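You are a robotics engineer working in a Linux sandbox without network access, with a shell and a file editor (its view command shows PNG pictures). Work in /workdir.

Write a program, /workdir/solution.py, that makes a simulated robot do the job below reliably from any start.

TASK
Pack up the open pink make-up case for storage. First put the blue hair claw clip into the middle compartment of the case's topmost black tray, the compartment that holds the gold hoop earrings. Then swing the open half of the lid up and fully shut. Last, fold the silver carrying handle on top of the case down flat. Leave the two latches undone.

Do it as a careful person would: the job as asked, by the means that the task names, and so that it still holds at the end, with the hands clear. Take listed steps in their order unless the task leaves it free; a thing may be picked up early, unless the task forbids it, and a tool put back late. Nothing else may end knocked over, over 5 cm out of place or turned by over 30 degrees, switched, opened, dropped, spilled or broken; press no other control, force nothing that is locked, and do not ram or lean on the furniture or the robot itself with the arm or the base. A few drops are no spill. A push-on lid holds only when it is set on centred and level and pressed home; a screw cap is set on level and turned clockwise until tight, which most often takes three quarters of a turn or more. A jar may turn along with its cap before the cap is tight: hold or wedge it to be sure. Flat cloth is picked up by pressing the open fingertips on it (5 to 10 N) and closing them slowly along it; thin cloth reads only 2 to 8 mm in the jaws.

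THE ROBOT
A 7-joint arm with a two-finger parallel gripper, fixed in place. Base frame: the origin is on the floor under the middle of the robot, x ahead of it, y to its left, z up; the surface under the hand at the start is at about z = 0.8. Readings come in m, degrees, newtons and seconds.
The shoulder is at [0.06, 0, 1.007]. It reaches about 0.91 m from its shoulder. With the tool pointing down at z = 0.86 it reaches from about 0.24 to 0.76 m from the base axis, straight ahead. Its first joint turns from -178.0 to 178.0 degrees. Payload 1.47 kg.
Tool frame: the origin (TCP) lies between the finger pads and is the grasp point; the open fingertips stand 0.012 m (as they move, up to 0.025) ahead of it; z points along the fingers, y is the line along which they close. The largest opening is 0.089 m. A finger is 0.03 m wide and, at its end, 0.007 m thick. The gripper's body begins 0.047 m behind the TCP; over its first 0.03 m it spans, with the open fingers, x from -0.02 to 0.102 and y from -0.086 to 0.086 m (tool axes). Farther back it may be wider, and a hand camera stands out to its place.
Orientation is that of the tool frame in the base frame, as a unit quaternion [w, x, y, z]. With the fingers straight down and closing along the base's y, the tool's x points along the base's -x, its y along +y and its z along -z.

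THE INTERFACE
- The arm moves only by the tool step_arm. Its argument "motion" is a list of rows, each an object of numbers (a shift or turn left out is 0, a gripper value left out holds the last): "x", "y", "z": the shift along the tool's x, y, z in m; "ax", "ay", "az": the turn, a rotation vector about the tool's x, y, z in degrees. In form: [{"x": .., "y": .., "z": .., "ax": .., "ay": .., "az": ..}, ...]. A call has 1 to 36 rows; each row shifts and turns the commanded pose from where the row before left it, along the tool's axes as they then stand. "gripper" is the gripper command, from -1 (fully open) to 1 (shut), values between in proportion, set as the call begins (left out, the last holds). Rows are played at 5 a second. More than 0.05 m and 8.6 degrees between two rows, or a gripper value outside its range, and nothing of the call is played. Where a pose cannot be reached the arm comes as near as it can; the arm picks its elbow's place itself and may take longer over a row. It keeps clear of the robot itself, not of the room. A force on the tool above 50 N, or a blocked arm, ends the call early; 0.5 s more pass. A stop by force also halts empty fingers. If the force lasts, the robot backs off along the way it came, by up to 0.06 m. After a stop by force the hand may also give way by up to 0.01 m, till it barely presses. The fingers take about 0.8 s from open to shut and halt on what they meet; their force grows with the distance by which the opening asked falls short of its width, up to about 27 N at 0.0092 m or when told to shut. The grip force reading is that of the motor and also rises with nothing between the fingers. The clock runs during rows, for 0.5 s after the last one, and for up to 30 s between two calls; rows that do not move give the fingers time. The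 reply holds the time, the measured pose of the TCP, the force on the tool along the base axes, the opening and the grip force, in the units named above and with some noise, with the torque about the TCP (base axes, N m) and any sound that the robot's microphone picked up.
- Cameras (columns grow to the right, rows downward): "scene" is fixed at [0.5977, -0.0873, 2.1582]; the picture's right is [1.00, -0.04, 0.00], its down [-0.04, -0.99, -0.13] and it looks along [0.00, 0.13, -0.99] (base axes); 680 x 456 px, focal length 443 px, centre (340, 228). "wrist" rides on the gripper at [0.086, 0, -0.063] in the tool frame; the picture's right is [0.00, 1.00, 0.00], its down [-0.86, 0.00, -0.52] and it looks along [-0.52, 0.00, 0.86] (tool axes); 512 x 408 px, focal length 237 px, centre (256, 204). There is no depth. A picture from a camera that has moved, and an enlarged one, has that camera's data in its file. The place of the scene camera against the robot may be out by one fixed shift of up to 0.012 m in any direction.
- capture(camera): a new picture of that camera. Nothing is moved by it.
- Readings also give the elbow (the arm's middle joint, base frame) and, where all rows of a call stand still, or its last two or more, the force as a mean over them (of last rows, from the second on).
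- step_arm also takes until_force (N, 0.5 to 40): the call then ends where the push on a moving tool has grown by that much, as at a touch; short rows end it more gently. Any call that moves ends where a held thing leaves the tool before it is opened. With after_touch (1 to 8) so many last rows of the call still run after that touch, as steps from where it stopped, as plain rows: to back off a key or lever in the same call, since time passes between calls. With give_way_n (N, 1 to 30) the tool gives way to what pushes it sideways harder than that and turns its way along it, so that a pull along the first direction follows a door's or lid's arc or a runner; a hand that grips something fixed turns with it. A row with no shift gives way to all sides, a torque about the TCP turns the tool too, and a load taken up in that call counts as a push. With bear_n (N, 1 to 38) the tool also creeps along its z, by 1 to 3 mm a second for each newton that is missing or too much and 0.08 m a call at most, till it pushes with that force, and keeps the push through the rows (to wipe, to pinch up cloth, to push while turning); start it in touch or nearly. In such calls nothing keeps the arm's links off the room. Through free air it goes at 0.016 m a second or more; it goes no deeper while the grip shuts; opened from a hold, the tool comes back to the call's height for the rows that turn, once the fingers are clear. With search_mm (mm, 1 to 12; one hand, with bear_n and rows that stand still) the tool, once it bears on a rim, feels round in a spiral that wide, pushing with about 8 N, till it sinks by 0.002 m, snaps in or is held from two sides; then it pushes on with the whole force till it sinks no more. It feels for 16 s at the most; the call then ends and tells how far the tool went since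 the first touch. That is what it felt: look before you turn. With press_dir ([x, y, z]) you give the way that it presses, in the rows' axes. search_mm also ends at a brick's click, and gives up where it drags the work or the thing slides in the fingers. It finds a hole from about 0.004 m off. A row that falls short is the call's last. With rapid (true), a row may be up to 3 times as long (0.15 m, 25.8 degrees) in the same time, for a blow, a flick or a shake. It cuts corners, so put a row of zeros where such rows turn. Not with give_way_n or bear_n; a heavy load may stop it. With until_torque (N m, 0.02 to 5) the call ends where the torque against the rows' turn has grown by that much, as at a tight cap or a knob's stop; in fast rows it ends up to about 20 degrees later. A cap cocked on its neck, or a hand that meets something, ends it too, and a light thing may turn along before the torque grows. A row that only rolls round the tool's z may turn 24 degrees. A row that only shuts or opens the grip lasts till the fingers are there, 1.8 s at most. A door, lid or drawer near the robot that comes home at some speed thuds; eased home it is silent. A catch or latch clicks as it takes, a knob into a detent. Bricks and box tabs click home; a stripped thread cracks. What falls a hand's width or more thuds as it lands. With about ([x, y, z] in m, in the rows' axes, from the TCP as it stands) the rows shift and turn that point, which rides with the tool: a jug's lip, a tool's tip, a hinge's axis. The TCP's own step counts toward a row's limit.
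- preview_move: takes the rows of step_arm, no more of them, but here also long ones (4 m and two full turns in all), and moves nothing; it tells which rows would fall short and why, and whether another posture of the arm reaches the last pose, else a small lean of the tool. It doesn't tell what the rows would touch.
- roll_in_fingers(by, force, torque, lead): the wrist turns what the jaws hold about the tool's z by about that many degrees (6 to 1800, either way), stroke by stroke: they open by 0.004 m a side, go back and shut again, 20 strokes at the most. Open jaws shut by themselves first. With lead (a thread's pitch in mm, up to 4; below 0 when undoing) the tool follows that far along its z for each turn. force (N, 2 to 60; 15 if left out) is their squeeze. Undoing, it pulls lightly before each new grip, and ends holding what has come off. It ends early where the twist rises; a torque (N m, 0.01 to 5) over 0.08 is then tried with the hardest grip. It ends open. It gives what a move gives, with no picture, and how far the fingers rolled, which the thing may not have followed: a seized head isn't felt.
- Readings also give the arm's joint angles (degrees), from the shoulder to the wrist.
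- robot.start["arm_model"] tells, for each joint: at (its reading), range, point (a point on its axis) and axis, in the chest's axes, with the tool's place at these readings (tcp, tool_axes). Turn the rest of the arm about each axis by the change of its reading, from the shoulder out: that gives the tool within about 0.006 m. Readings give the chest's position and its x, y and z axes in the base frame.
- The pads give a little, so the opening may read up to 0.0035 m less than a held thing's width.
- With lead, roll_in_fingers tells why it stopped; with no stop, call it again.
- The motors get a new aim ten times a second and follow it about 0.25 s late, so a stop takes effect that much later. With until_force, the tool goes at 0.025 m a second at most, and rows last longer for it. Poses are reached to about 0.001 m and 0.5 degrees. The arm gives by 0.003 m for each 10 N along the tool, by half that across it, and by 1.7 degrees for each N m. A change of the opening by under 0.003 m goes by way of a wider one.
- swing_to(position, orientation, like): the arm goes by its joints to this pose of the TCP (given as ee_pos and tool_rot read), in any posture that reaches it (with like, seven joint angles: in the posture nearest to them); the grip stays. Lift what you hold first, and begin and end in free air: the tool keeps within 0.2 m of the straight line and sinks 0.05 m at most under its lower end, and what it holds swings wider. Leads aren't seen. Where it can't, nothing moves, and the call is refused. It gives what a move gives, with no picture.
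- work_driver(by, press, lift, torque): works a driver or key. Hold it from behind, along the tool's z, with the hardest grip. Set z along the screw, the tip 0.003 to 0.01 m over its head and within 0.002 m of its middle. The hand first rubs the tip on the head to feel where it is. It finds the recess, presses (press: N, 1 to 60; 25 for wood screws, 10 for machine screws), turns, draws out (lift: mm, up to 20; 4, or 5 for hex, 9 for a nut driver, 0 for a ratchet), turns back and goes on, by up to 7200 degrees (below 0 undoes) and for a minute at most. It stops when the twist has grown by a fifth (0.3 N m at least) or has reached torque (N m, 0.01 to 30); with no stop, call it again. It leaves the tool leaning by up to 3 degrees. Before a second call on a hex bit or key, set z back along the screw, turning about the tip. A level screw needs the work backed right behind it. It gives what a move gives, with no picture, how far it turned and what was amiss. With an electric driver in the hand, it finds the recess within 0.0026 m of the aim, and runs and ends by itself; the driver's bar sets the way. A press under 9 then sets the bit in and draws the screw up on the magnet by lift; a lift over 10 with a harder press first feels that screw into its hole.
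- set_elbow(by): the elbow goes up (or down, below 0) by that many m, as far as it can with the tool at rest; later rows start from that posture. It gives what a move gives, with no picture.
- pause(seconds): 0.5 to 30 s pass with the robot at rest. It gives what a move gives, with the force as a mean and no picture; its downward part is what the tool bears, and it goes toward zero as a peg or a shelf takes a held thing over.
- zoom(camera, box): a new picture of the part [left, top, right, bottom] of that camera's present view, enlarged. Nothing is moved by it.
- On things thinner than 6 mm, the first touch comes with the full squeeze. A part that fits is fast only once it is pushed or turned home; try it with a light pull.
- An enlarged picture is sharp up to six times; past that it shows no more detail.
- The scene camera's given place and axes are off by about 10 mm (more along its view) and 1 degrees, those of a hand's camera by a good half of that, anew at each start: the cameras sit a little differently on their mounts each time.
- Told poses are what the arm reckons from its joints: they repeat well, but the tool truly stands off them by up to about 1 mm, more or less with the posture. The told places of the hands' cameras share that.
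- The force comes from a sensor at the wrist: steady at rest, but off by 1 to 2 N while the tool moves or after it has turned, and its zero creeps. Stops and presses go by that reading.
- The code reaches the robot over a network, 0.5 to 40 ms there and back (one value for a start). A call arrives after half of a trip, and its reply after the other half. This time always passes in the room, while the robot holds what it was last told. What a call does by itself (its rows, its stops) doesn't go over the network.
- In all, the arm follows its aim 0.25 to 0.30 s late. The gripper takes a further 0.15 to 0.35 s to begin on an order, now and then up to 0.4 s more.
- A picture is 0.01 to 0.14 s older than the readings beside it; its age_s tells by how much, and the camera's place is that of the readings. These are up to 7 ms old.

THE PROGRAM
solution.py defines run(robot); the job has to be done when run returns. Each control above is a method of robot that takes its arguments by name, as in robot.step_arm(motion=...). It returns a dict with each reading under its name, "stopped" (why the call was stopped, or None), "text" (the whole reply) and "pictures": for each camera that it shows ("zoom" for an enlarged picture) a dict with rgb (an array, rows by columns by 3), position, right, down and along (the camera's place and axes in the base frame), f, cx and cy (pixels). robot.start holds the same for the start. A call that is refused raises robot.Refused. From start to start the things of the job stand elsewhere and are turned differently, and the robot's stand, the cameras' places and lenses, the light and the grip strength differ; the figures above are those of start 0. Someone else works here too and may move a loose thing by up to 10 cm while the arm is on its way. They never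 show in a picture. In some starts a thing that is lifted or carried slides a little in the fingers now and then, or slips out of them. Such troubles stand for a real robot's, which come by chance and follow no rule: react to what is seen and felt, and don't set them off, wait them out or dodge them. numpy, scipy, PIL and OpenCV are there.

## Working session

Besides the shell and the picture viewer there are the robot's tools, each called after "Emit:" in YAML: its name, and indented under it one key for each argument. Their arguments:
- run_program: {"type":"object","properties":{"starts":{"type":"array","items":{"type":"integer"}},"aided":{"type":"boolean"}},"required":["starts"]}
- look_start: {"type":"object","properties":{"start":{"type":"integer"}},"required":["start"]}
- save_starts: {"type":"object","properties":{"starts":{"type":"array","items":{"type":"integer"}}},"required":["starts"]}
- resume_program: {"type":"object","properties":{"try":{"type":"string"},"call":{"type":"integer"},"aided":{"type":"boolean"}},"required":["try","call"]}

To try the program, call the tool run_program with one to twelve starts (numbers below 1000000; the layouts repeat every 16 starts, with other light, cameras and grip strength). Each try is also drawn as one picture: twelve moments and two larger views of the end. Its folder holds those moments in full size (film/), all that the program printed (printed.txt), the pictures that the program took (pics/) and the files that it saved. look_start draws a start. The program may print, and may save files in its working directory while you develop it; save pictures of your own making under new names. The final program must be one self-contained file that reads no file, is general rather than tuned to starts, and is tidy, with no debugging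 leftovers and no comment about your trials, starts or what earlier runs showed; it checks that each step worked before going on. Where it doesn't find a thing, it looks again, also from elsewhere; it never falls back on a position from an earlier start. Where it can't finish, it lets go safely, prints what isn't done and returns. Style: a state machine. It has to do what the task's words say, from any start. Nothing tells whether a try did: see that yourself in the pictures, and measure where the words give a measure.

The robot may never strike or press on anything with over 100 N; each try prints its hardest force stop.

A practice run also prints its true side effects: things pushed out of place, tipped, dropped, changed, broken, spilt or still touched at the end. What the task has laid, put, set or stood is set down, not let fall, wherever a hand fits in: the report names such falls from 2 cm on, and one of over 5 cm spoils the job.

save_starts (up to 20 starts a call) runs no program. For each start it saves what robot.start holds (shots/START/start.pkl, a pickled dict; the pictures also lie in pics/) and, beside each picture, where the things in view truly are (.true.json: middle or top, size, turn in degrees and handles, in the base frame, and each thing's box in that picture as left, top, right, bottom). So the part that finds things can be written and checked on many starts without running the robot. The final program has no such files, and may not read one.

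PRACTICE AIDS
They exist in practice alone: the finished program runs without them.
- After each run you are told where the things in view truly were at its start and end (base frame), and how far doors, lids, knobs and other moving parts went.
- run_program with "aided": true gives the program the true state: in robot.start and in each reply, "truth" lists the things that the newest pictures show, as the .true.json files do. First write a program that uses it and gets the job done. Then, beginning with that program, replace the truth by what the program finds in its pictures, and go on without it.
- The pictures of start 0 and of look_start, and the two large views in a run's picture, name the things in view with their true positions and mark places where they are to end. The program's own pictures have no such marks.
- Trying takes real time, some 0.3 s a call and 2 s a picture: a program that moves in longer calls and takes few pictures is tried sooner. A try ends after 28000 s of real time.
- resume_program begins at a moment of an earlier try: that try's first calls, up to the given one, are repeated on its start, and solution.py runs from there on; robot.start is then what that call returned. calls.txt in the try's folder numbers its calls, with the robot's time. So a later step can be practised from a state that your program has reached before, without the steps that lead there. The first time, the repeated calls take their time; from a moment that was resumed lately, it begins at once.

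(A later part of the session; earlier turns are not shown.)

```bash
cd /workdir && wc -l job.py && cat solution.py && cat runs/014_start14/log.txt | cut -c1-300 | head -150
```

```text
1049 job.py
import sys; sys.path.insert(0,'/workdir')
import drop
def run(robot): drop.run(robot,[5,4,5,4,3])
STATE survey 0.0 [104.0, -37.0, -53.0, 83.0, -33.0, 118.0, -140.0]
survey [12 65 56  0 81]
STATE measure 1.7 [91.0, -36.0, -27.0, 71.0, -24.0, 139.0, -130.0]
measure [0.6213, 0.1707, 0.8, 0.1521, 92.0964, 0.0043, -0.0012, 0.0029, -0.1753, -0.4132, -0.2878] [ 62 175 149   0 164]
STATE seek_clip 17.6 [10.0, -62.0, 9.0, 122.0, -5.0, 77.0, 108.0]
  true [-0.307 -0.114  0.016] -15.0
clip [-0.3054 -0.1094  0.016 ] 345 1.35
STATE reach_clip 25.8 [42.0, -43.0, 4.0, 117.0, -8.0, 95.0, 43.0]
grasp 10 [ -0.  -0. -15.] 0.05
clip [-0.3029 -0.1083  0.016 ] 165 1.52
STATE pick_clip 31.3 [32.0, -42.0, -18.0, 162.0, -14.0, 59.0, 41.0]
grip 0.0241
STATE stow_clip 42.2 [32.0, -41.0, -18.0, 162.0, -14.0, 59.0, 41.0]
  true [-0.305 -0.056  0.021] -139.0
confirm [ 0.0028 -0.0011  0.     -0.0792  0.    ] [ 0  0 13  0  0]
stow_clip: stopped in row 1: the held thing left the tool; the commanded pose is now the measured one
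STATE seek_clip 49.0 [13.0, -21.0, 9.0, 154.0, 4.0, 48.0, 148.0]
clip [-0.3114 -0.0517  0.0205] 39 1.82
STATE reach_clip 62.0 [36.0, -42.0, -13.0, 113.0, -11.0, 69.0, 2.0]
grasp 11 [ 0. -0. 39.] 0.05
clip [-0.316 -0.057  0.016] 36 1.16
STATE reach_clip 69.1 [38.0, -38.0, -13.0, 161.0, -10.0, 57.0, -6.0]
grasp 11 [ 0. -0. 36.] 0.05
clip [-0.3158 -0.0563  0.016 ] 219 1.2
STATE pick_clip 72.8 [37.0, -39.0, -13.0, 161.0, -10.0, 58.0, -4.0]
grip 0.0241
STATE stow_clip 83.8 [38.0, -39.0, -13.0, 162.0, -10.0, 57.0, -3.0]
stow_clip: stopped in row 27: the held thing left the tool; the commanded pose is now the measured one
STATE seek_clip 91.9 [13.0, -36.0, 13.0, 163.0, 10.0, 53.0, 140.0]
  true [-0.214 -0.118  0.005] 46.0
clip [-0.2176 -0.1167  0.013 ] 45 1.46
STATE reach_clip 100.4 [48.0, -42.0, 1.0, 117.0, -11.0, 95.0, 47.0]
grasp 105 [  11.   11. -135.] 0.057
clip [-0.2069 -0.1215  0.016 ] 162 4.5
STATE seek_clip 114.5 [9.0, -33.0, -10.0, 162.0, 8.0, 41.0, 129.0]
clip [-0.2176 -0.117   0.013 ] 45 1.62
STATE reach_clip 132.2 [20.0, -41.0, -6.0, 113.0, 0.0, 68.0, -6.0]
grasp 103 [  11.   11. -135.] 0.057
clip [-0.2066 -0.1213  0.016 ] 168 4.57
STATE seek_clip 145.6 [-17.0, -34.0, 17.0, 161.0, 29.0, 45.0, 113.0]
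clip [-0.2175 -0.1168  0.013 ] 45 1.45
STATE reach_clip 157.0 [28.0, -41.0, -10.0, 113.0, -5.0, 68.0, -2.0]
grasp 103 [  11.   11. -135.] 0.057
clip [-0.2065 -0.1212  0.016 ] 168 4.66
STATE seek_clip 170.3 [-17.0, -34.0, 17.0, 161.0, 29.0, 45.0, 114.0]
clip [-0.2175 -0.1169  0.013 ] 45 1.43
STATE reach_clip 181.6 [27.0, -41.0, -9.0, 113.0, -5.0, 68.0, -2.0]
grasp 104 [  11.   11. -135.] 0.057
clip [-0.2066 -0.1217  0.016 ] 168 4.63
STATE seek_clip 195.0 [-16.0, -34.0, 16.0, 161.0, 28.0, 45.0, 114.0]
clip [-0.2176 -0.1168  0.013 ] 45 1.43
STATE reach_clip 206.3 [30.0, -42.0, -10.0, 113.0, -7.0, 68.0, -0.0]
grasp 103 [  11.   11. -135.] 0.057
clip [-0.2065 -0.1215  0.016 ] 348 4.59
STATE seek_clip 219.5 [-14.0, -34.0, 14.0, 161.0, 27.0, 45.0, 115.0]
clip [-0.2176 -0.1166  0.013 ] 45 1.43
STATE reach_clip 230.9 [30.0, -41.0, -11.0, 112.0, -7.0, 68.0, -0.0]
grasp 104 [  11.   11. -135.] 0.057
clip [-0.2067 -0.1215  0.016 ] 348 4.61
STATE seek_clip 244.1 [-14.0, -34.0, 14.0, 161.0, 27.0, 45.0, 115.0]
clip [-0.2175 -0.1169  0.013 ] 45 1.44
STATE reach_clip 255.3 [30.0, -42.0, -11.0, 113.0, -7.0, 68.0, -1.0]
grasp 104 [  11.   11. -135.] 0.057
clip [-0.2066 -0.1213  0.016 ] 348 4.48
STATE seek_clip 268.7 [-14.0, -34.0, 14.0, 161.0, 27.0, 45.0, 116.0]
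clip [-0.2176 -0.1166  0.013 ] 45 1.42
Not done: clip stowed, lid shut, handle folded
```

```bash
cd /workdir && sed -n 1,420p job.py
```

```text
"""Packs up the make-up case: clip into the top tray, lid shut, handle folded flat.

Places are given in the case's frame. Its origin is on the desk under the middle of the
case; x runs along the hinges away from the robot, y towards the half of the lid that
carries the handle, z up. Lengths are in metres, angles in degrees.
"""
from collections import Counter, namedtuple
from functools import lru_cache
from itertools import product

import cv2
import numpy as np
from scipy.ndimage import gaussian_filter1d, map_coordinates
from scipy.optimize import least_squares
from scipy.spatial.transform import Rotation

X, Y, Z = np.eye(3)

# The case.
DESK_HEIGHT = 0.8
HALF_LENGTH, HALF_WIDTH = 0.19, 0.137
HINGE = np.array([0, -0.139, 0.158])
LID_OPEN = 92.0
TRAY_FLOOR = 0.321
PIVOT = np.array([0, 0.021, 0.468])
HANDLE_RADIUS, SLEEVE_RADIUS, HANDLE_FLAT = 0.072, 0.008, 88.0

# Obstacles, as opposite corners of boxes.
FIXED_BOXES = [
    ((-0.45, -1.2, -0.1), (0.27, 1.2, 0)),             # desk
    ((-0.24, 0.27, 0), (0.2, 1.0, 0.1)),               # toiletries beside the case
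    ((0.01, -1.2, 0.55), (0.27, -0.26, 0.68)),         # shelf
    ((-0.19, -0.137, 0), (0.19, 0.137, 0.158)),        # base
    ((-0.185, -0.125, 0.15), (0.185, 0.125, 0.255)),   # side trays: contents,
    ((-0.185, -0.125, 0.25), (0.185, -0.12, 0.27)),    # front wall,
    ((-0.185, -0.125, 0.25), (-0.175, 0.125, 0.27)),   # near wall
    ((-0.178, -0.072, 0.27), (0.178, 0.072, 0.321)),   # top tray: floor,
    ((-0.178, -0.075, 0.32), (-0.054, 0.072, 0.343)),  # contents of the outer compartments,
    ((0.054, -0.075, 0.32), (0.178, 0.072, 0.335)),
    ((-0.178, -0.075, 0.32), (0.178, -0.067, 0.37)),   # front wall,
    *[((x - 0.003, -0.07, 0.32), (x + 0.003, 0.07, 0.37))  # cross walls
      for x in (-0.176, -0.057, 0.057, 0.176)],
    ((-0.19, 0, 0.15), (-0.175, 0.137, 0.46)),         # shut half of the lid: ends,
    ((0.175, 0, 0.15), (0.19, 0.137, 0.46)),
    ((-0.19, 0.067, 0.15), (0.19, 0.137, 0.46)),       # side,
    ((-0.19, 0, 0.445), (0.19, 0.137, 0.46)),          # top
    ((-0.158, 0.008, 0.46), (-0.122, 0.065, 0.522)),   # latches
    ((0.122, 0.008, 0.46), (0.158, 0.065, 0.522)),
]
HANDLE_BOX = ((-0.066, 0.01, 0.46), (0.066, 0.032, 0.55))
LID_BOXES = [                                          # the open half, placed as if shut
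    ((-0.19, -0.137, 0.158), (0.19, -0.132, 0.46)), ((-0.19, -0.137, 0.452), (0.19, 0, 0.46)),
    ((-0.19, -0.137, 0.158), (-0.182, 0, 0.46)), ((0.182, -0.137, 0.158), (0.19, 0, 0.46))]

# Where the clip can lie, from the highest down: x range, y range, height.
Surface = namedtuple("Surface", "x y height")
COMPARTMENT = Surface((-0.05, 0.05), (-0.065, 0.067), TRAY_FLOOR)
SURFACES = [
    Surface((-0.175, -0.062), (-0.065, 0.067), 0.343),  # on the boxes in the near compartment
    Surface((0.062, 0.175), (-0.065, 0.067), 0.335),    # far compartment
    COMPARTMENT,
    Surface((-0.18, 0.18), (-0.125, -0.05), 0.25),      # side tray
    Surface((-0.185, 0.185), (-0.44, -0.14), 0.158),    # inside the open lid
    Surface((-0.45, -0.1), (-0.465, 0.6), 0.0),         # desk
    Surface((-0.8, -0.44), (-0.5, 0.2), -0.057)]        # the robot's mounting plate
Clip = namedtuple("Clip", "corners centre yaw surface misfit")
Grasp = namedtuple("Grasp", "frame width opening cost")

# Corners of the clip as it stands on its teeth: spine, teeth, tips of the teeth, wings.
CLIP = np.array([(a * x, b * y, z) for a in (-1, 1) for b in (-1, 1) for x, y, z in (
    (0.0205, 0.0085, 0.0155), (0.0205, 0.0085, 0.022), (0.018, 0.013, 0.006),
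    (0.018, 0.002, 0), (0.0102, 0.0106, 0.032))])
CLIP_RESTS = ((X, 0), (X, 95), (X, 180), (Y, 90))
WOOD_TINT = np.array([-0.59, -0.36])  # log(blue/red), log(blue/green) of the desk in white light

# The robot.
FULL_OPENING = 0.0888
MOST_ROWS = 36
ELBOW_FOLD_LIMIT = 172
EASY_POSTURE = np.array([0, 0, 0, 100, 0, 60, 0])
EASY_RANGE = np.array([130, 85, 110, 70, 130, 100, 165])


class Setback(Exception):
    """A step has not gone as planned."""


# ---------------------------------------------------------------------------- geometry

def turn(axis, degrees):
    return Rotation.from_rotvec(np.radians(degrees) * np.asarray(axis, float)).as_matrix()


def pose(rotation=np.eye(3), position=(0, 0, 0)):
    frame = np.eye(4)
    frame[:3, :3], frame[:3, 3] = rotation, position
    return frame


def place(frame, points):
    return np.asarray(points) @ frame[:3, :3].T + frame[:3, 3]


def shifted(frame, shift):
    return pose(position=shift) @ frame


def lid_frame(angle):
    rotation = turn(X, angle)
    return pose(rotation, HINGE - rotation @ HINGE)


def aim(heading, tilt, yaw):
    """Fingers down with the camera towards yaw, then tilted to point towards heading."""
    return turn(turn(Z, heading) @ -Y, tilt) @ turn(Z, yaw) @ turn(X, 180)


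def stance(x, y, z, heading, tilt, yaw):
    return pose(aim(heading, tilt, yaw), (x, y, z))


def attitude(rotation):
    """The inverse of aim, with heading and tilt joined into one level vector."""
    fingers = rotation[:, 2]
    heading = np.arctan2(fingers[1], fingers[0])
    tilt = np.degrees(np.arccos(np.clip(-fingers[2], -1, 1)))
    camera = aim(np.degrees(heading), tilt, 0).T @ rotation[:, 0]
    yaw = -np.degrees(np.arctan2(camera[1], camera[0]))
    return np.array([tilt * np.cos(heading), tilt * np.sin(heading), yaw])


def line(start, end, step=0.04, winding=0):
    """Poses on the straight way from start to end, one row apart."""
    first = attitude(start[:3, :3])
    change = attitude(end[:3, :3]) - first
    change[2] = (change[2] + 180) % 360 - 180 + 360 * winding
    shift = end[:3, 3] - start[:3, 3]
    sweep = np.hypot(*change[:2]) + abs(change[2])
    count = int(np.ceil(max(1, np.linalg.norm(shift) / step, sweep / min(7, 300 * step))))
    poses = []
    for share in np.arange(1, count + 1) / count:
        a, b, yaw = first + share * change
        rotation = aim(np.degrees(np.arctan2(b, a)), np.hypot(a, b), yaw)
        poses.append(pose(rotation, start[:3, 3] + share * shift))
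    return poses


def polyline(corners, step=0.04):
    return [p for a, b in zip(corners, corners[1:]) for p in line(a, b, step)]


def difference(start, end):
    """Shift and rotation vector from start to end, in the axes of start."""
    local = np.linalg.inv(start) @ end
    return local[:3, 3], Rotation.from_matrix(local[:3, :3]).as_rotvec(degrees=True)


def distance(start, end):
    """How far two poses are apart; ten degrees count as two centimetres."""
    shift, rotation = difference(start, end)
    return np.linalg.norm(shift) + 0.002 * np.linalg.norm(rotation)


def middle(values):
    return (values.min(0) + values.max(0)) / 2


def rows_along(poses):
    return [dict(zip(("x", "y", "z", "ax", "ay", "az"), np.concatenate(difference(a, b)).tolist()))
            for a, b in zip(poses, poses[1:])]


# ---------------------------------------------------------------------------- the robot's shape

def box_points(*ranges):
    axes = [np.linspace(a, b, int(np.ceil((b - a) / 0.01)) + 1) for a, b in ranges]
    points = np.stack(np.meshgrid(*axes, indexing="ij"), -1)
    outside = np.ones(points.shape[:3], bool)
    outside[1:-1, 1:-1, 1:-1] = False
    return points[outside]


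def fingertip(opening):
    """How far the fingertips stand ahead of the TCP."""
    return np.sqrt(0.055 ** 2 - (opening / 2 - 0.009) ** 2) - 0.0299


@lru_cache(maxsize=None)
def hand_points(opening):
    """Points on the fingers, the gripper's body and the camera, in the tool frame."""
    half, tip = opening / 2, fingertip(opening)
    knuckle = [(half + 0.018, tip - 0.043), (half + 0.032, tip - 0.055),
               (min(half + 0.05, 0.086), tip - 0.072), (0.045, -0.095)]
    finger = np.vstack([
        box_points((-0.015, 0.015), (half, half + 0.007), (tip - 0.04, tip)),
        box_points((-0.008, 0.008), (half, half + 0.012), (tip - 0.045, tip - 0.008)),
        box_points((-0.014, 0.014), (half, half + 0.018), (tip - 0.06, tip - 0.04)),
        [(x, y, z) for x in (-0.008, 0.008) for a, b in zip(knuckle, knuckle[1:])
         for y, z in np.linspace(a, b, 4)]])
    parts = [finger, finger * (1, -1, 1),
             box_points((0.072, 0.106), (-0.014, 0.014), (-0.11, -0.055)),
             box_points((-0.059, -0.033), (-0.018, 0.018), (-0.125, -0.087)),
             np.linspace((0.03, 0, -0.137), (0.08, 0, -0.107), 6)]
    angles = np.radians(np.arange(0, 360, 15))
    ring = np.c_[np.cos(angles), np.sin(angles)]
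    for depth in np.linspace(0.047, 0.18, 12):
        a, b, power = (np.interp(depth, (0.047, 0.06, 0.1, 0.15), values) for values in (
            (0.019, 0.022, 0.029, 0.0375), (0.047, 0.051, 0.05, 0.044), (5, 5, 4, 2.5)))
        outline = ring * (a, b) / np.linalg.norm(ring, power, axis=1)[:, None]
        parts.append(np.c_[outline, np.full(len(ring), -depth)])
    return np.vstack(parts)


def gap(points, boxes, radii=0):
    """The least distance from points, or from balls round them, to the boxes."""
    least = np.inf
    for low, high in boxes:
        beyond = np.maximum(np.subtract(low, points), points - high)
        outside = np.linalg.norm(np.maximum(beyond, 0), axis=-1)
        least = min(least, (outside + np.minimum(beyond.max(-1), 0) - radii).min())
    return least


class Arm:
    """Foresees how the joints follow a path of the tool, in the base frame."""

    BALL_RADII = np.array([0.045, 0.045, 0.048, 0.048, 0.04, 0.04, 0.055, 0.055, 0.075])

    def __init__(self, start):
        model = start["arm_model"]
        chest = pose(np.transpose(start["chest axes"]), start["chest position"])
        self.zero = np.radians(model["at"])
        self.low, self.high = np.radians(np.transpose(model["range"]) + [[3], [-3]])
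        self.high[3] = min(self.high[3], np.radians(ELBOW_FOLD_LIMIT))
        self.points = place(chest, model["point"])
        self.axes = np.array(model["axis"]) @ chest[:3, :3].T
        self.axes /= np.linalg.norm(self.axes, axis=1)[:, None]
        tool_axes = Rotation.from_matrix(np.transpose(model["tool_axes"])).as_matrix()
        self.tool = chest @ pose(tool_axes, model["tcp"])

    def forward(self, joints):
        """The tool's pose, and a point on each joint's axis with its direction."""
        turns = Rotation.from_rotvec(self.axes * (joints - self.zero)[:, None]).as_matrix()
        frame, points, axes = np.eye(4), [], []
        for rotation, point, axis in zip(turns, self.points, self.axes):
            frame = frame @ pose(rotation, point - rotation @ point)
            points.append(place(frame, point))
            axes.append(frame[:3, :3] @ axis)
        return frame @ self.tool, np.array(points), np.array(axes)

    def follow(self, joints, path):
        """The joint angles at each pose of the path, or None if one is out of reach."""
        postures = []
        for goal in path:
            for _ in range(12):
                tool, points, axes = self.forward(joints)
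                twist = Rotation.from_matrix(goal[:3, :3] @ tool[:3, :3].T).as_rotvec()
                error = np.r_[goal[:3, 3] - tool[:3, 3], 0.3 * twist]
                if np.linalg.norm(error) < 5e-4:
                    break
                slopes = np.r_[np.cross(axes, tool[:3, 3] - points).T, 0.3 * axes.T]
                step = slopes.T @ np.linalg.solve(slopes @ slopes.T + 2e-4 * np.eye(6), error)
                joints = np.clip(joints + np.clip(step, -0.3, 0.3), self.low, self.high)
            else:
                return None
            postures.append(joints)
        return postures

    def balls(self, joints):
        """Centres of the balls that stand for the wrist, the forearm and the elbow."""
        tool, points, axes = self.forward(joints)
        flange = tool[:3, 3] - np.outer((0.2, 0.25), tool[:3, 2])
        wrist = points[5] - np.outer((0, 0.05), axes[5])
        link = points[5] - 0.065 * axes[5] - np.outer((0.06, 0.12), axes[4])
        forearm = points[5] - np.outer((0.18, 0.26), axes[4])
        return np.vstack([flange, wrist, link, forearm, points[3]])


# ---------------------------------------------------------------------------- pictures

class View:
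    """A picture with its camera."""

    def __init__(self, picture):
        self.told = pose(np.c_[picture["right"], picture["down"], picture["along"]],
                         picture["position"])
        self.focal = picture["f"]
        self.centre = np.array([picture["cx"], picture["cy"]])
        self.rgb = cv2.GaussianBlur(np.asarray(picture["rgb"], np.float32), (0, 0), 0.8)
        self.size = np.array(self.rgb.shape[1::-1])
        red, green, blue = cv2.split(self.rgb)
        self.pink = (red + blue - 2 * green) / (self.rgb.mean(2) + 20)
        self.tint = np.log((blue[..., None] + 4) / (self.rgb[..., :2] + 4))

    def project(self, local):
        """Pixels of points given in the camera's axes, and whether they are in the picture."""
        pixels = self.centre + self.focal * local[..., :2] / np.maximum(local[..., 2:], 1e-3)
        return pixels, (local[..., 2] > 0.04) & ((pixels >= 0) & (pixels < self.size)).all(-1)

    def rays(self, pixels):
        return np.c_[(pixels - self.centre) / self.focal, np.ones(len(pixels))]


def sample(image, pixels):
    columns, rows = np.moveaxis(pixels - 0.5, -1, 0)
    return map_coordinates(image, [rows, columns], order=1, cval=np.nan)


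def panels(lid_angle):
    """Corners of the pink panels on the top and the near end, anticlockwise from outside."""
    end, top = -0.1893, 0.457
    half = np.array([
        [(-0.1764, 0.013, top), (0.1764, 0.013, top), (0.1764, 0.124, top), (-0.1764, 0.124, top)],
        [(end, 0.013, 0.1715), (end, 0.013, 0.445), (end, 0.1235, 0.445), (end, 0.1235, 0.1715)]])
    base = [[(end, -0.12, 0.0165), (end, -0.12, 0.14), (end, 0.12, 0.14), (end, 0.12, 0.0165)]]
    return np.concatenate([half, base, place(lid_frame(lid_angle), half[:, ::-1] * (1, -1, 1))])


def panel_edges(lid_angle, count=14):
    """Points on the panels' edges, with the outward direction and the panel's normal."""
    corners = panels(lid_angle)
    sides = np.roll(corners, -1, 1) - corners
    points = corners[:, :, None] + sides[:, :, None] * np.linspace(0.1, 0.9, count)[:, None]
    sides /= np.linalg.norm(sides, axis=-1, keepdims=True)
    normals = np.cross(sides, np.roll(sides, -1, 1))
    outward = np.cross(sides, normals)
    return [points.reshape(-1, 3)] + [np.repeat(v.reshape(-1, 3), count, 0)
                                      for v in (outward, normals)]


def search_case(views, lid_angle):
    """The x, y and yaw at which the case best explains the pink in the views."""
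    edges, outward, normals = panel_edges(lid_angle, 4)
    points = np.vstack([edges - 0.03 * outward, edges + 0.014 * outward])
    normals = np.vstack([normals, normals])
    signs = np.repeat((1, -1), len(edges))
    maps = [cv2.GaussianBlur(np.clip((v.pink - np.median(v.pink)) / 0.3, 0, 1), (0, 0), 2)
            for v in views]

    def best_of(xs, ys, yaws):
        origins = np.array(list(product(xs, ys, [DESK_HEIGHT])))
        scores = np.zeros((len(yaws), len(origins)))
        for score, yaw in zip(scores, yaws):
            spots = origins[:, None] + points @ turn(Z, yaw).T
            for view, pink in zip(views, maps):
                local = place(np.linalg.inv(view.told), spots)
                pixels, seen = view.project(local)
                facing = normals @ turn(Z, yaw).T @ view.told[:3, :3]
                seen &= (local * facing).sum(-1) < -0.2 * np.linalg.norm(local, axis=-1)
                columns, rows = np.moveaxis(np.where(seen[..., None], pixels, 0).astype(int), -1, 0)
                score += (seen * signs * (pink[rows, columns] - 0.3)).sum(1)
        turned, moved = np.unravel_index(scores.argmax(), scores.shape)
        return *origins[moved, :2], yaws[turned]

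    x, y, yaw = best_of(np.arange(0.35, 0.95, 0.025), np.arange(-0.6, 0.6, 0.025),
                        np.arange(-90, 91, 6))
    near = np.linspace(-1, 1, 11)
    return best_of(x + 0.04 * near, y + 0.04 * near, yaw + 8 * near)


class Scene:
    """What is known of the case and of how the wrist camera sits on its mount."""

    # How far each value may be off: x, y, z, yaw, lid angle, mount shift, mount turn.
    FIRST_SPREAD = np.array([0.05, 0.05, 0.01, 5, 1] + [0.003] * 3 + [0.4] * 3)
    LATER_SPREAD = np.array([0.01, 0.01, 1e-5, 0.5, 10] + [1e-5] * 3 + [1e-3] * 3)

    def __init__(self, values):
        self.values = np.array(values, float)
        self.case = pose(turn(Z, values[3]), values[:3])
        self.lid_angle = values[4]
        self.mount = pose(turn(values[8:], 1), values[5:8])

    def with_lid(self, angle):
        return Scene(np.r_[self.values[:4], angle, self.values[5:]])

    def camera(self, view):
        return np.linalg.inv(self.case) @ view.told @ self.mount

    def project(self, view, points):
        return view.project(place(np.linalg.inv(self.camera(view)), points))

    def on_level(self, view, pixels, height):
        """Where the rays through the pixels meet the level plane at that height."""
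        camera = self.camera(view)
        rays = view.rays(np.atleast_2d(pixels)) @ camera[:3, :3].T
        return camera[:3, 3] + rays * (height - camera[2, 3]) / np.minimum(rays[:, 2:], -1e-6)

    def find_edges(self, view, reach):
        """Looks across each expected edge for the place where the pink ends."""
        points, outward, normals = panel_edges(self.lid_angle)
        pixels, seen = self.project(view, points)
        sight = self.camera(view)[:3, 3] - points
        seen &= (sight * normals).sum(1) > 0.25 * np.linalg.norm(sight, axis=1)
        along = self.project(view, points + 0.001 * np.cross(normals, outward))[0] - pixels
        across = along[:, ::-1] * (-1, 1) / (np.linalg.norm(along, axis=1)[:, None] + 1e-9)
        offsets = np.arange(-reach - 3, reach + 3.1, 0.25)
        profiles = sample(view.pink, pixels[:, None] + offsets[:, None] * across[:, None])
        fall = np.nan_to_num(-4 * gaussian_filter1d(profiles, 4, order=1)[:, 12:-12])
        best = fall.argmax(1)
        seen &= (fall.max(1) > 0.035) & (best > 0) & (best < fall.shape[1] - 1)
        found = pixels + offsets[12:-12][best, None] * across
        return np.flatnonzero(seen), found[seen], across[seen]

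    def fitted(self, views, spread, reaches=(24, 12, 6, 4)):
        """The scene that best fits the panels' edges, and the count of hits on each panel."""
        scene = self

        def misses(values):
            trial = Scene(values)
            points = panel_edges(trial.lid_angle)[0]
            return np.concatenate([((trial.project(view, points[index])[0] - found) * across).sum(1)
                                   for view, (index, found, across) in zip(views, edges)])

        for reach in reaches:
            edges = [scene.find_edges(view, reach) for view in views]
            scene = Scene(least_squares(
                lambda v: np.r_[np.arctan(misses(v) * 4 / reach), (v - self.values) / spread],
                scene.values, x_scale=spread, max_nfev=15).x)
        hits = np.concatenate([edge[0] for edge in edges])[np.abs(misses(scene.values)) < 1.2]
```

```bash
cd /workdir && sed -n 420,760p job.py
```

```text
        hits = np.concatenate([edge[0] for edge in edges])[np.abs(misses(scene.values)) < 1.2]
        each = len(panel_edges(0)[0]) // len(panels(0))
        return scene, np.bincount(hits // each, minlength=len(panels(0)))


def white_balance(scene, view):
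    """The tint that something grey has in this camera, judged by the desk."""
    spots = np.array(list(product(np.linspace(-0.45, -0.24, 20), np.linspace(-0.3, 0.3, 40), [0])))
    pixels, seen = scene.project(view, spots)
    if seen.sum() < 200:
        raise Setback("too little of the desk is in view")
    columns, rows = pixels[seen].astype(int).T
    return np.percentile(view.tint[rows, columns], 30, axis=0) - WOOD_TINT


def blue_patches(view, grey, join, least_tint=0.0):
    """The pixels of each blue patch, largest first; bits up to join pixels apart are one."""
    tint = (cv2.GaussianBlur(view.tint, (0, 0), 0.5 + join / 8) - grey).min(-1)
    blue = (tint > 0.07) & (view.rgb[..., 2] > 25)
    merged = cv2.morphologyEx(blue.astype(np.uint8), cv2.MORPH_CLOSE, np.ones((join, join)))
    _, labels, stats, _ = cv2.connectedComponentsWithStats(merged)
    areas = stats[1:, cv2.CC_STAT_AREA]
    masks = [labels == 1 + i for i in np.argsort(-areas)[:20] if areas[i] > 20]
    return [np.argwhere(mask)[:, ::-1] + 0.5 for mask in masks if np.median(tint[mask]) > least_tint]


def fit_clip(scene, view, pixels, surface):
    """The way of lying on the surface in which the clip best matches a patch's outline."""
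    level = surface.height + 0.016
    angles = np.radians(np.arange(0, 360, 15))
    directions = np.c_[np.cos(angles), np.sin(angles)]
    extent = (scene.on_level(view, pixels, level)[:, :2] @ directions.T).max(0)
    eye = scene.camera(view)[:3, 3]
    fits = []
    for (axis, tip), yaw in product(CLIP_RESTS, range(0, 360, 3)):
        corners = CLIP @ (turn(Z, yaw) @ turn(axis, tip)).T
        corners[:, 2] += surface.height - corners[:, 2].min()
        for _ in range(3):
            shadow = eye + (corners - eye) * (level - eye[2]) / (corners[:, 2:] - eye[2])
            miss = extent - (shadow[:, :2] @ directions.T).max(0)
            corners[:, :2] += 2 * miss @ directions / len(directions)
        misfit = np.sqrt(np.mean((miss - miss.mean() / 2) ** 2)) + (0.0003 if tip else 0)
        fits.append(Clip(corners, middle(corners), yaw, surface, misfit))
    return min(fits, key=lambda fit: fit.misfit)


def surface_under(scene, view, pixel):
    """The surface on which a clip seen at this pixel lies, and its place there."""
    for surface in SURFACES:
        spot = scene.on_level(view, pixel, surface.height + 0.016)[0]
        within = surface.x[0] < spot[0] < surface.x[1] and surface.y[0] < spot[1] < surface.y[1]
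        if within and spot[2] < scene.camera(view)[2, 3] - 0.06:
            return surface, spot
    return None, None


def sleeve(angle):
    """The middle of the handle's grip, when it is folded by that angle."""
    return PIVOT + HANDLE_RADIUS * turn(X, -angle) @ Z


def handle_angle(scene, view):
    """The handle's angle, from where its grey grip hides the pink top; 0 if it does not."""
    def pink_at(angle):
        points = sleeve(angle) + np.outer(np.linspace(-0.02, 0.02, 9), X)
        return np.nan_to_num(sample(view.pink, scene.project(view, points)[0])).mean()

    angles = np.arange(HANDLE_FLAT - 22, HANDLE_FLAT + 14, 0.5)
    pink = np.array([pink_at(angle) for angle in angles])
    hidden = angles[pink < middle(pink)]
    return np.median(hidden) if np.ptp(pink) > 0.6 * pink.max() > 0 else 0


# ---------------------------------------------------------------------------- ways for the hand

def grasps(clip):
    """Ways to take hold of the clip from above or aslant, the simplest first."""
    def cost(quarter, skew, pitch, roll, spare, aside):
        roll_to_come = abs((clip.yaw + 90 * quarter + skew + 240) % 360 - 180)
        return (30 * (quarter % 2) + skew ** 2 / 15 + abs(pitch) + 1.5 * abs(roll)
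                + roll_to_come / 30 + 3000 * (0.024 - spare) + 1500 * (0.007 - aside))

    # Standing out on the camera's side, the clip will land before the fingers do.
    options = product(range(4), range(-45, 46, 15), range(-60, 61, 15), (0, -12, 12),
                      (0.024, 0.012), (0.007, -0.006, -0.013))
    for option in sorted(options, key=lambda option: cost(*option)):
        quarter, skew, pitch, roll, spare, aside = option
        rotation = aim(0, 0, clip.yaw + 90 * quarter + skew) @ turn(Y, pitch) @ turn(X, roll)
        width = np.ptp(clip.corners @ rotation[:, 1])
        tips = np.array([(x, side * (gape / 2 + 0.007), fingertip(gape))
                         for gape in (width, width + spare)
                         for x in (-0.015, 0.015) for side in (-1, 1)])
        position = clip.centre - aside * rotation[:, 0]
        lowest = clip.surface.height + (0.007 if quarter % 2 and not pitch else 0.004)
        sink = lowest - position[2] - (tips @ rotation[2]).min()
        position = position + sink / rotation[2, 2] * rotation[:, 2]
        depth = fingertip(width) - (clip.centre - position) @ rotation[:, 2]
        if depth > 0.001:
            yield Grasp(pose(rotation, position), width, width + spare,
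                        cost(*option) + 4000 * max(0, 0.006 - depth))


def way_to_grasp(frame):
    return [frame @ pose(position=-0.07 * Z), shifted(frame, 0.008 * Z)]


def way_to_tray(start, tilt):
    """From low on the desk up the case's near end, or else from over the open lid."""
    if start[0, 3] > -HALF_LENGTH:
        return [stance(-0.08, -0.15, 0.45, 50, tilt, 230)]
    return [stance(-0.26, -0.055, 0.08, 50, 0, 230), stance(-0.255, -0.055, 0.38, 50, tilt, 230),
            stance(-0.22, -0.052, 0.428, 50, tilt + 8, 230)]


def way_into_tray(tilt, points):
    """Down under the top of the shut half of the lid, till the points are just off the floor."""
    end = max(0.047, 0.008 - (points @ aim(58, tilt, 238)[2]).min())
    return [stance(x, y, TRAY_FLOOR + z, heading, tilt + more, heading + 180)
            for x, y, z, heading, more in (
                (-0.01, -0.052, 0.107, 54, 8), (-0.001, -0.028, 0.08, 58, 4),
                (0.002, -0.02, 0.062, 58, 0), (0.006, -0.016, end, 58, 0))]


def behind_lid(heading, angle, spacing=0.0):
    """The pose in which the shut fingers lie against the lid's outer side, at its near end."""
    heading, tilt = (np.interp(angle, (0, LID_OPEN), ends) for ends in ((12, heading), (70, 85)))
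    rotation = aim(heading, tilt, heading)
    frame = lid_frame(angle)
    outward = frame[:3, :3] @ -Y
    position = place(frame, (0.004 - HALF_LENGTH, -HALF_WIDTH, HINGE[2] + 0.255))
    points = hand_points(0.0) @ rotation.T
    thickness = -(points[points[:, 0] > -0.005] @ outward).min()
    return pose(rotation, position + (thickness + spacing) * outward)


def way_round_lid(heading, start):
    ready = behind_lid(heading, start, 0.02)
    angles = np.linspace(start, min(start, 4), max(0, int(start / 3)) + 2)
    return [shifted(ready, -0.06 * X), ready] + [behind_lid(heading, angle) for angle in angles]


def behind_handle(heading, dip, angle, spacing=0.0):
    """The pose in which the edge of the shut fingertips lies across the handle's grip."""
    lean = turn(X, -np.interp(angle, (0, HANDLE_FLAT), (20, dip)))
    rotation = lean @ aim(heading, 90, heading)
    contact = sleeve(angle) - (SLEEVE_RADIUS + spacing) * lean @ Y
    return pose(rotation, contact - rotation @ (0, -0.007, fingertip(0.0)))


def way_round_handle(heading, dip):
    return [behind_handle(heading, dip, 0, 0.04)] + [
        behind_handle(heading, dip, angle) for angle in np.linspace(0, HANDLE_FLAT - 10, 21)]


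def exits(frame):
    """Ways from a pose out into free air: none, back, up, up with a tilt, back and up."""
    x, y, z = frame[:3, 3]
    back, top = shifted(frame, min(0, -0.32 - x) * X), max(z + 0.05, 0.45)
    return [[], [back], [shifted(frame, (top - z) * Z)],
            [stance(x, min(y, -0.1), top, 0, 40, attitude(frame[:3, :3])[2])],
            [back, shifted(back, max(0.05, 0.55 - z) * Z)]]


def crossings(start, goal):
    """The straight way, with the hand rolling round the short way and the long way."""
    return sorted((line(start, goal, winding=winding) for winding in (0, -1, 1)), key=len)[:2]


def routes(start, goal):
    """Paths from start to goal: plain ones, then wide ones that lead the elbow another way."""
    ends = [([start] + out, back[::-1] + [goal]) for out, back in product(exits(start), exits(goal))]
    for out, back in sorted(ends, key=lambda end: sum(map(distance, sum(end, []), sum(end, [])[1:]))):
        for crossing in crossings(out[-1], back[0]):
            yield polyline(out) + crossing + polyline(back)
    dice = np.random.default_rng(0)
    for _ in range(40):
        spots = dice.uniform([(-0.3, -0.4, 0.5, 0), (-0.42, -0.6, 0.25, 0)],
                             [(-0.1, 0.1, 0.56, 40), (-0.26, 0.1, 0.5, 40)])
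        yield polyline([start] + [stance(x, y, z, 0, tilt, attitude(end[:3, :3])[2])
                                  for (x, y, z, tilt), end in zip(spots, (start, goal))] + [goal])


MEASURING_VIEWS = [stance(-0.33, -0.08, 0.52, 0, 50, 90), stance(-0.3, -0.06, 0.58, 0, 62, 0),
                   stance(-0.33, -0.08, 0.5, 0, 45, -90)]
END_VIEWS = [stance(-0.31, -0.12, 0.48, 0, 58, 0), stance(-0.3, -0.06, 0.58, 0, 62, 0)]
TOP_VIEWS = [stance(-0.12, -0.06, 0.58, 40, 65, 40), stance(-0.2, -0.04, 0.6, 25, 70, 25)]
LOOKOUTS = [stance(-0.35, 0, 0.4, 0, 15, 0), stance(-0.08, -0.11, 0.48, 25, 50, 25),
            stance(-0.35, -0.25, 0.3, 0, 25, 0), stance(-0.35, 0.25, 0.3, 0, 15, 0),
            stance(-0.14, -0.28, 0.46, 0, 35, 0), stance(-0.2, -0.09, 0.5, 20, 40, 20)]


# ---------------------------------------------------------------------------- the job

class Job:
    """The state machine: each state does one step, checks it and names the next state."""

    MOST_VISITS = 8

    def __init__(self, robot):
        self.robot = robot
        self.reading = robot.start
        self.arm = Arm(robot.start)
        self.scene = Scene([0, 0, 0, 0, LID_OPEN] + [0] * 6)
        self.case_known = False
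        self.grey = None
        self.clip = self.grasp = self.held = None
        self.trail = []
        self.visits = Counter()
        self.done = dict.fromkeys(("clip stowed", "lid shut", "handle folded"), False)

    def run(self):
        state = self.survey
        while state and self.visits[state] < self.MOST_VISITS:
            self.visits[state] += 1
            print("STATE", state.__name__, self.reading["time"], np.round(self.reading["joint angles"]).tolist())
            try:
                state = state()
            except (Setback, self.robot.Refused) as trouble:
                print(f"{state.__name__}: {trouble}")
                self.attempt(self.withdraw)
                state = self.next_step()
        self.attempt(self.put_back)
        self.attempt(self.park)
        left = [step for step, done in self.done.items() if not done]
        print("Not done: " + ", ".join(left) if left else "The case is packed.")

    def attempt(self, action):
        try:
            action()
        except (Setback, self.robot.Refused) as trouble:
            print(f"{action.__name__}: {trouble}")

    def next_step(self):
        if not self.case_known:
            return self.survey
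        if not self.done["clip stowed"]:
            return self.stow_clip if self.holding() else self.seek_clip
        if not self.done["lid shut"]:
            return self.check_lid
        return None if self.done["handle folded"] else self.check_handle

    # ---- states

    def survey(self):
        """Finds the case roughly, turning the hand to either side if need be."""
        views = [self.look("scene"), self.look()]
        self.scene = Scene(np.r_[0, 0, 0, 0, self.scene.values[4:]])
        here = self.tool
        self.move([pose(here[:3, :3], (0.27, 0.6 * here[1, 3], DESK_HEIGHT + 0.53))])
        views += [self.look("scene"), self.look()]
        for swing in (0, 35, -70):
            if swing:
                self.move([pose(turn(Z, swing)) @ self.tool])
                views += [self.look("scene"), self.look()]
            x, y, yaw = search_case(views, self.scene.lid_angle)
            guess = Scene(np.r_[x, y, DESK_HEIGHT, yaw, self.scene.values[4:]])
            scene, hits = guess.fitted(views[1::2], Scene.FIRST_SPREAD)
            print("survey", hits)
            if hits.sum() >= 60:
                self.scene, self.views, self.trail = scene, views[1::2], []
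                return self.measure
        raise Setback("the case is not in view")

    def measure(self):
        """Fits the case and the camera's mounting to views with the hand rolled round."""
        for viewpoint in MEASURING_VIEWS:
            self.travel(viewpoint)
            self.views.append(self.look())
        start = Scene(np.r_[self.scene.values[:5], np.zeros(6)])
        self.scene, hits = start.fitted(self.views, Scene.FIRST_SPREAD)
        print("measure", self.scene.values.round(4).tolist(), hits)
        if hits.sum() < 200:
            raise Setback("the pictures of the case do not agree")
        if self.grey is None:
            self.grey = np.mean([white_balance(self.scene, view) for view in self.views[:2]], axis=0)
        self.case_known = True
        return self.next_step()

    def seek_clip(self):
        """Looks from one place after another; a clip in the compartment is the step done."""
        self.held = None
        self.grip(0.05)
        here = self.tool[:2, 3]
        for viewpoint in sorted(LOOKOUTS, key=lambda spot: np.linalg.norm(spot[:2, 3] - here)):
            if not self.travel(viewpoint, needed=False):
                continue
            self.clip = self.find_clip(self.look())
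            if self.clip is None:
                continue
            self.raise_elbow()
            if self.clip.surface is not COMPARTMENT:
                return self.reach_clip
            self.done["clip stowed"] = True
            return self.check_lid
        raise Setback("the clip is not in view")

    def reach_clip(self):
        """Brings the open fingers over the clip and sees whether it still lies there."""
        for grasp in self.usable_grasps():
            if self.enter(way_to_grasp(grasp.frame), grasp.opening, 0.003):
                break
        else:
            raise Setback("there is no room to take hold of the clip")
        print("grasp", round(grasp.cost), attitude(grasp.frame[:3, :3]).round(), round(grasp.opening, 3))
        self.grip(grasp.opening)
        before, seen = self.clip, self.find_clip(self.look(), 0.006)
        if seen is None or seen.surface is not before.surface:
            return self.seek_clip
        if seen.misfit < 0.002:
            self.clip = seen
        elif np.linalg.norm(seen.centre - before.centre) > 0.012:
            return self.seek_clip
        shift = (self.clip.centre - before.centre) * (1, 1, 0)
        twist = (self.clip.yaw - before.yaw + 90) % 180 - 90
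        if np.linalg.norm(shift) > 0.006 or abs(twist) > 9:
            return self.reach_clip
        self.grasp = grasp._replace(frame=shifted(grasp.frame, shift))
        return self.pick_clip

    def pick_clip(self):
        """Goes down round the clip, grips it and lifts it, feeling for anything in the way."""
        above = way_to_grasp(self.grasp.frame)[0]
        self.move([above])
        if not self.go(line(above, self.grasp.frame, 0.004), until_force=5):
            if distance(self.tool, self.grasp.frame) > 0.008:
                raise Setback("the fingers met something on the way down")
            self.move([self.tool @ pose(position=-0.003 * Z)])
        self.grip(0)
        self.held = place(np.linalg.inv(self.tool), self.clip.corners)
        print("grip", self.opening)
        if self.holding() and self.go(line(self.tool, above, 0.01), until_force=6) and self.holding():
            self.trail = []
            return self.stow_clip
        self.grip(self.grasp.opening)
        self.held, self.trail = None, [above]
        raise Setback("the clip has not come up with the hand")

    def stow_clip(self):
        """Lowers the clip into the middle compartment till it touches, and lets go."""
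        points = self.outline(self.opening)
        for tilt in (41, 44, 47, 50):
```

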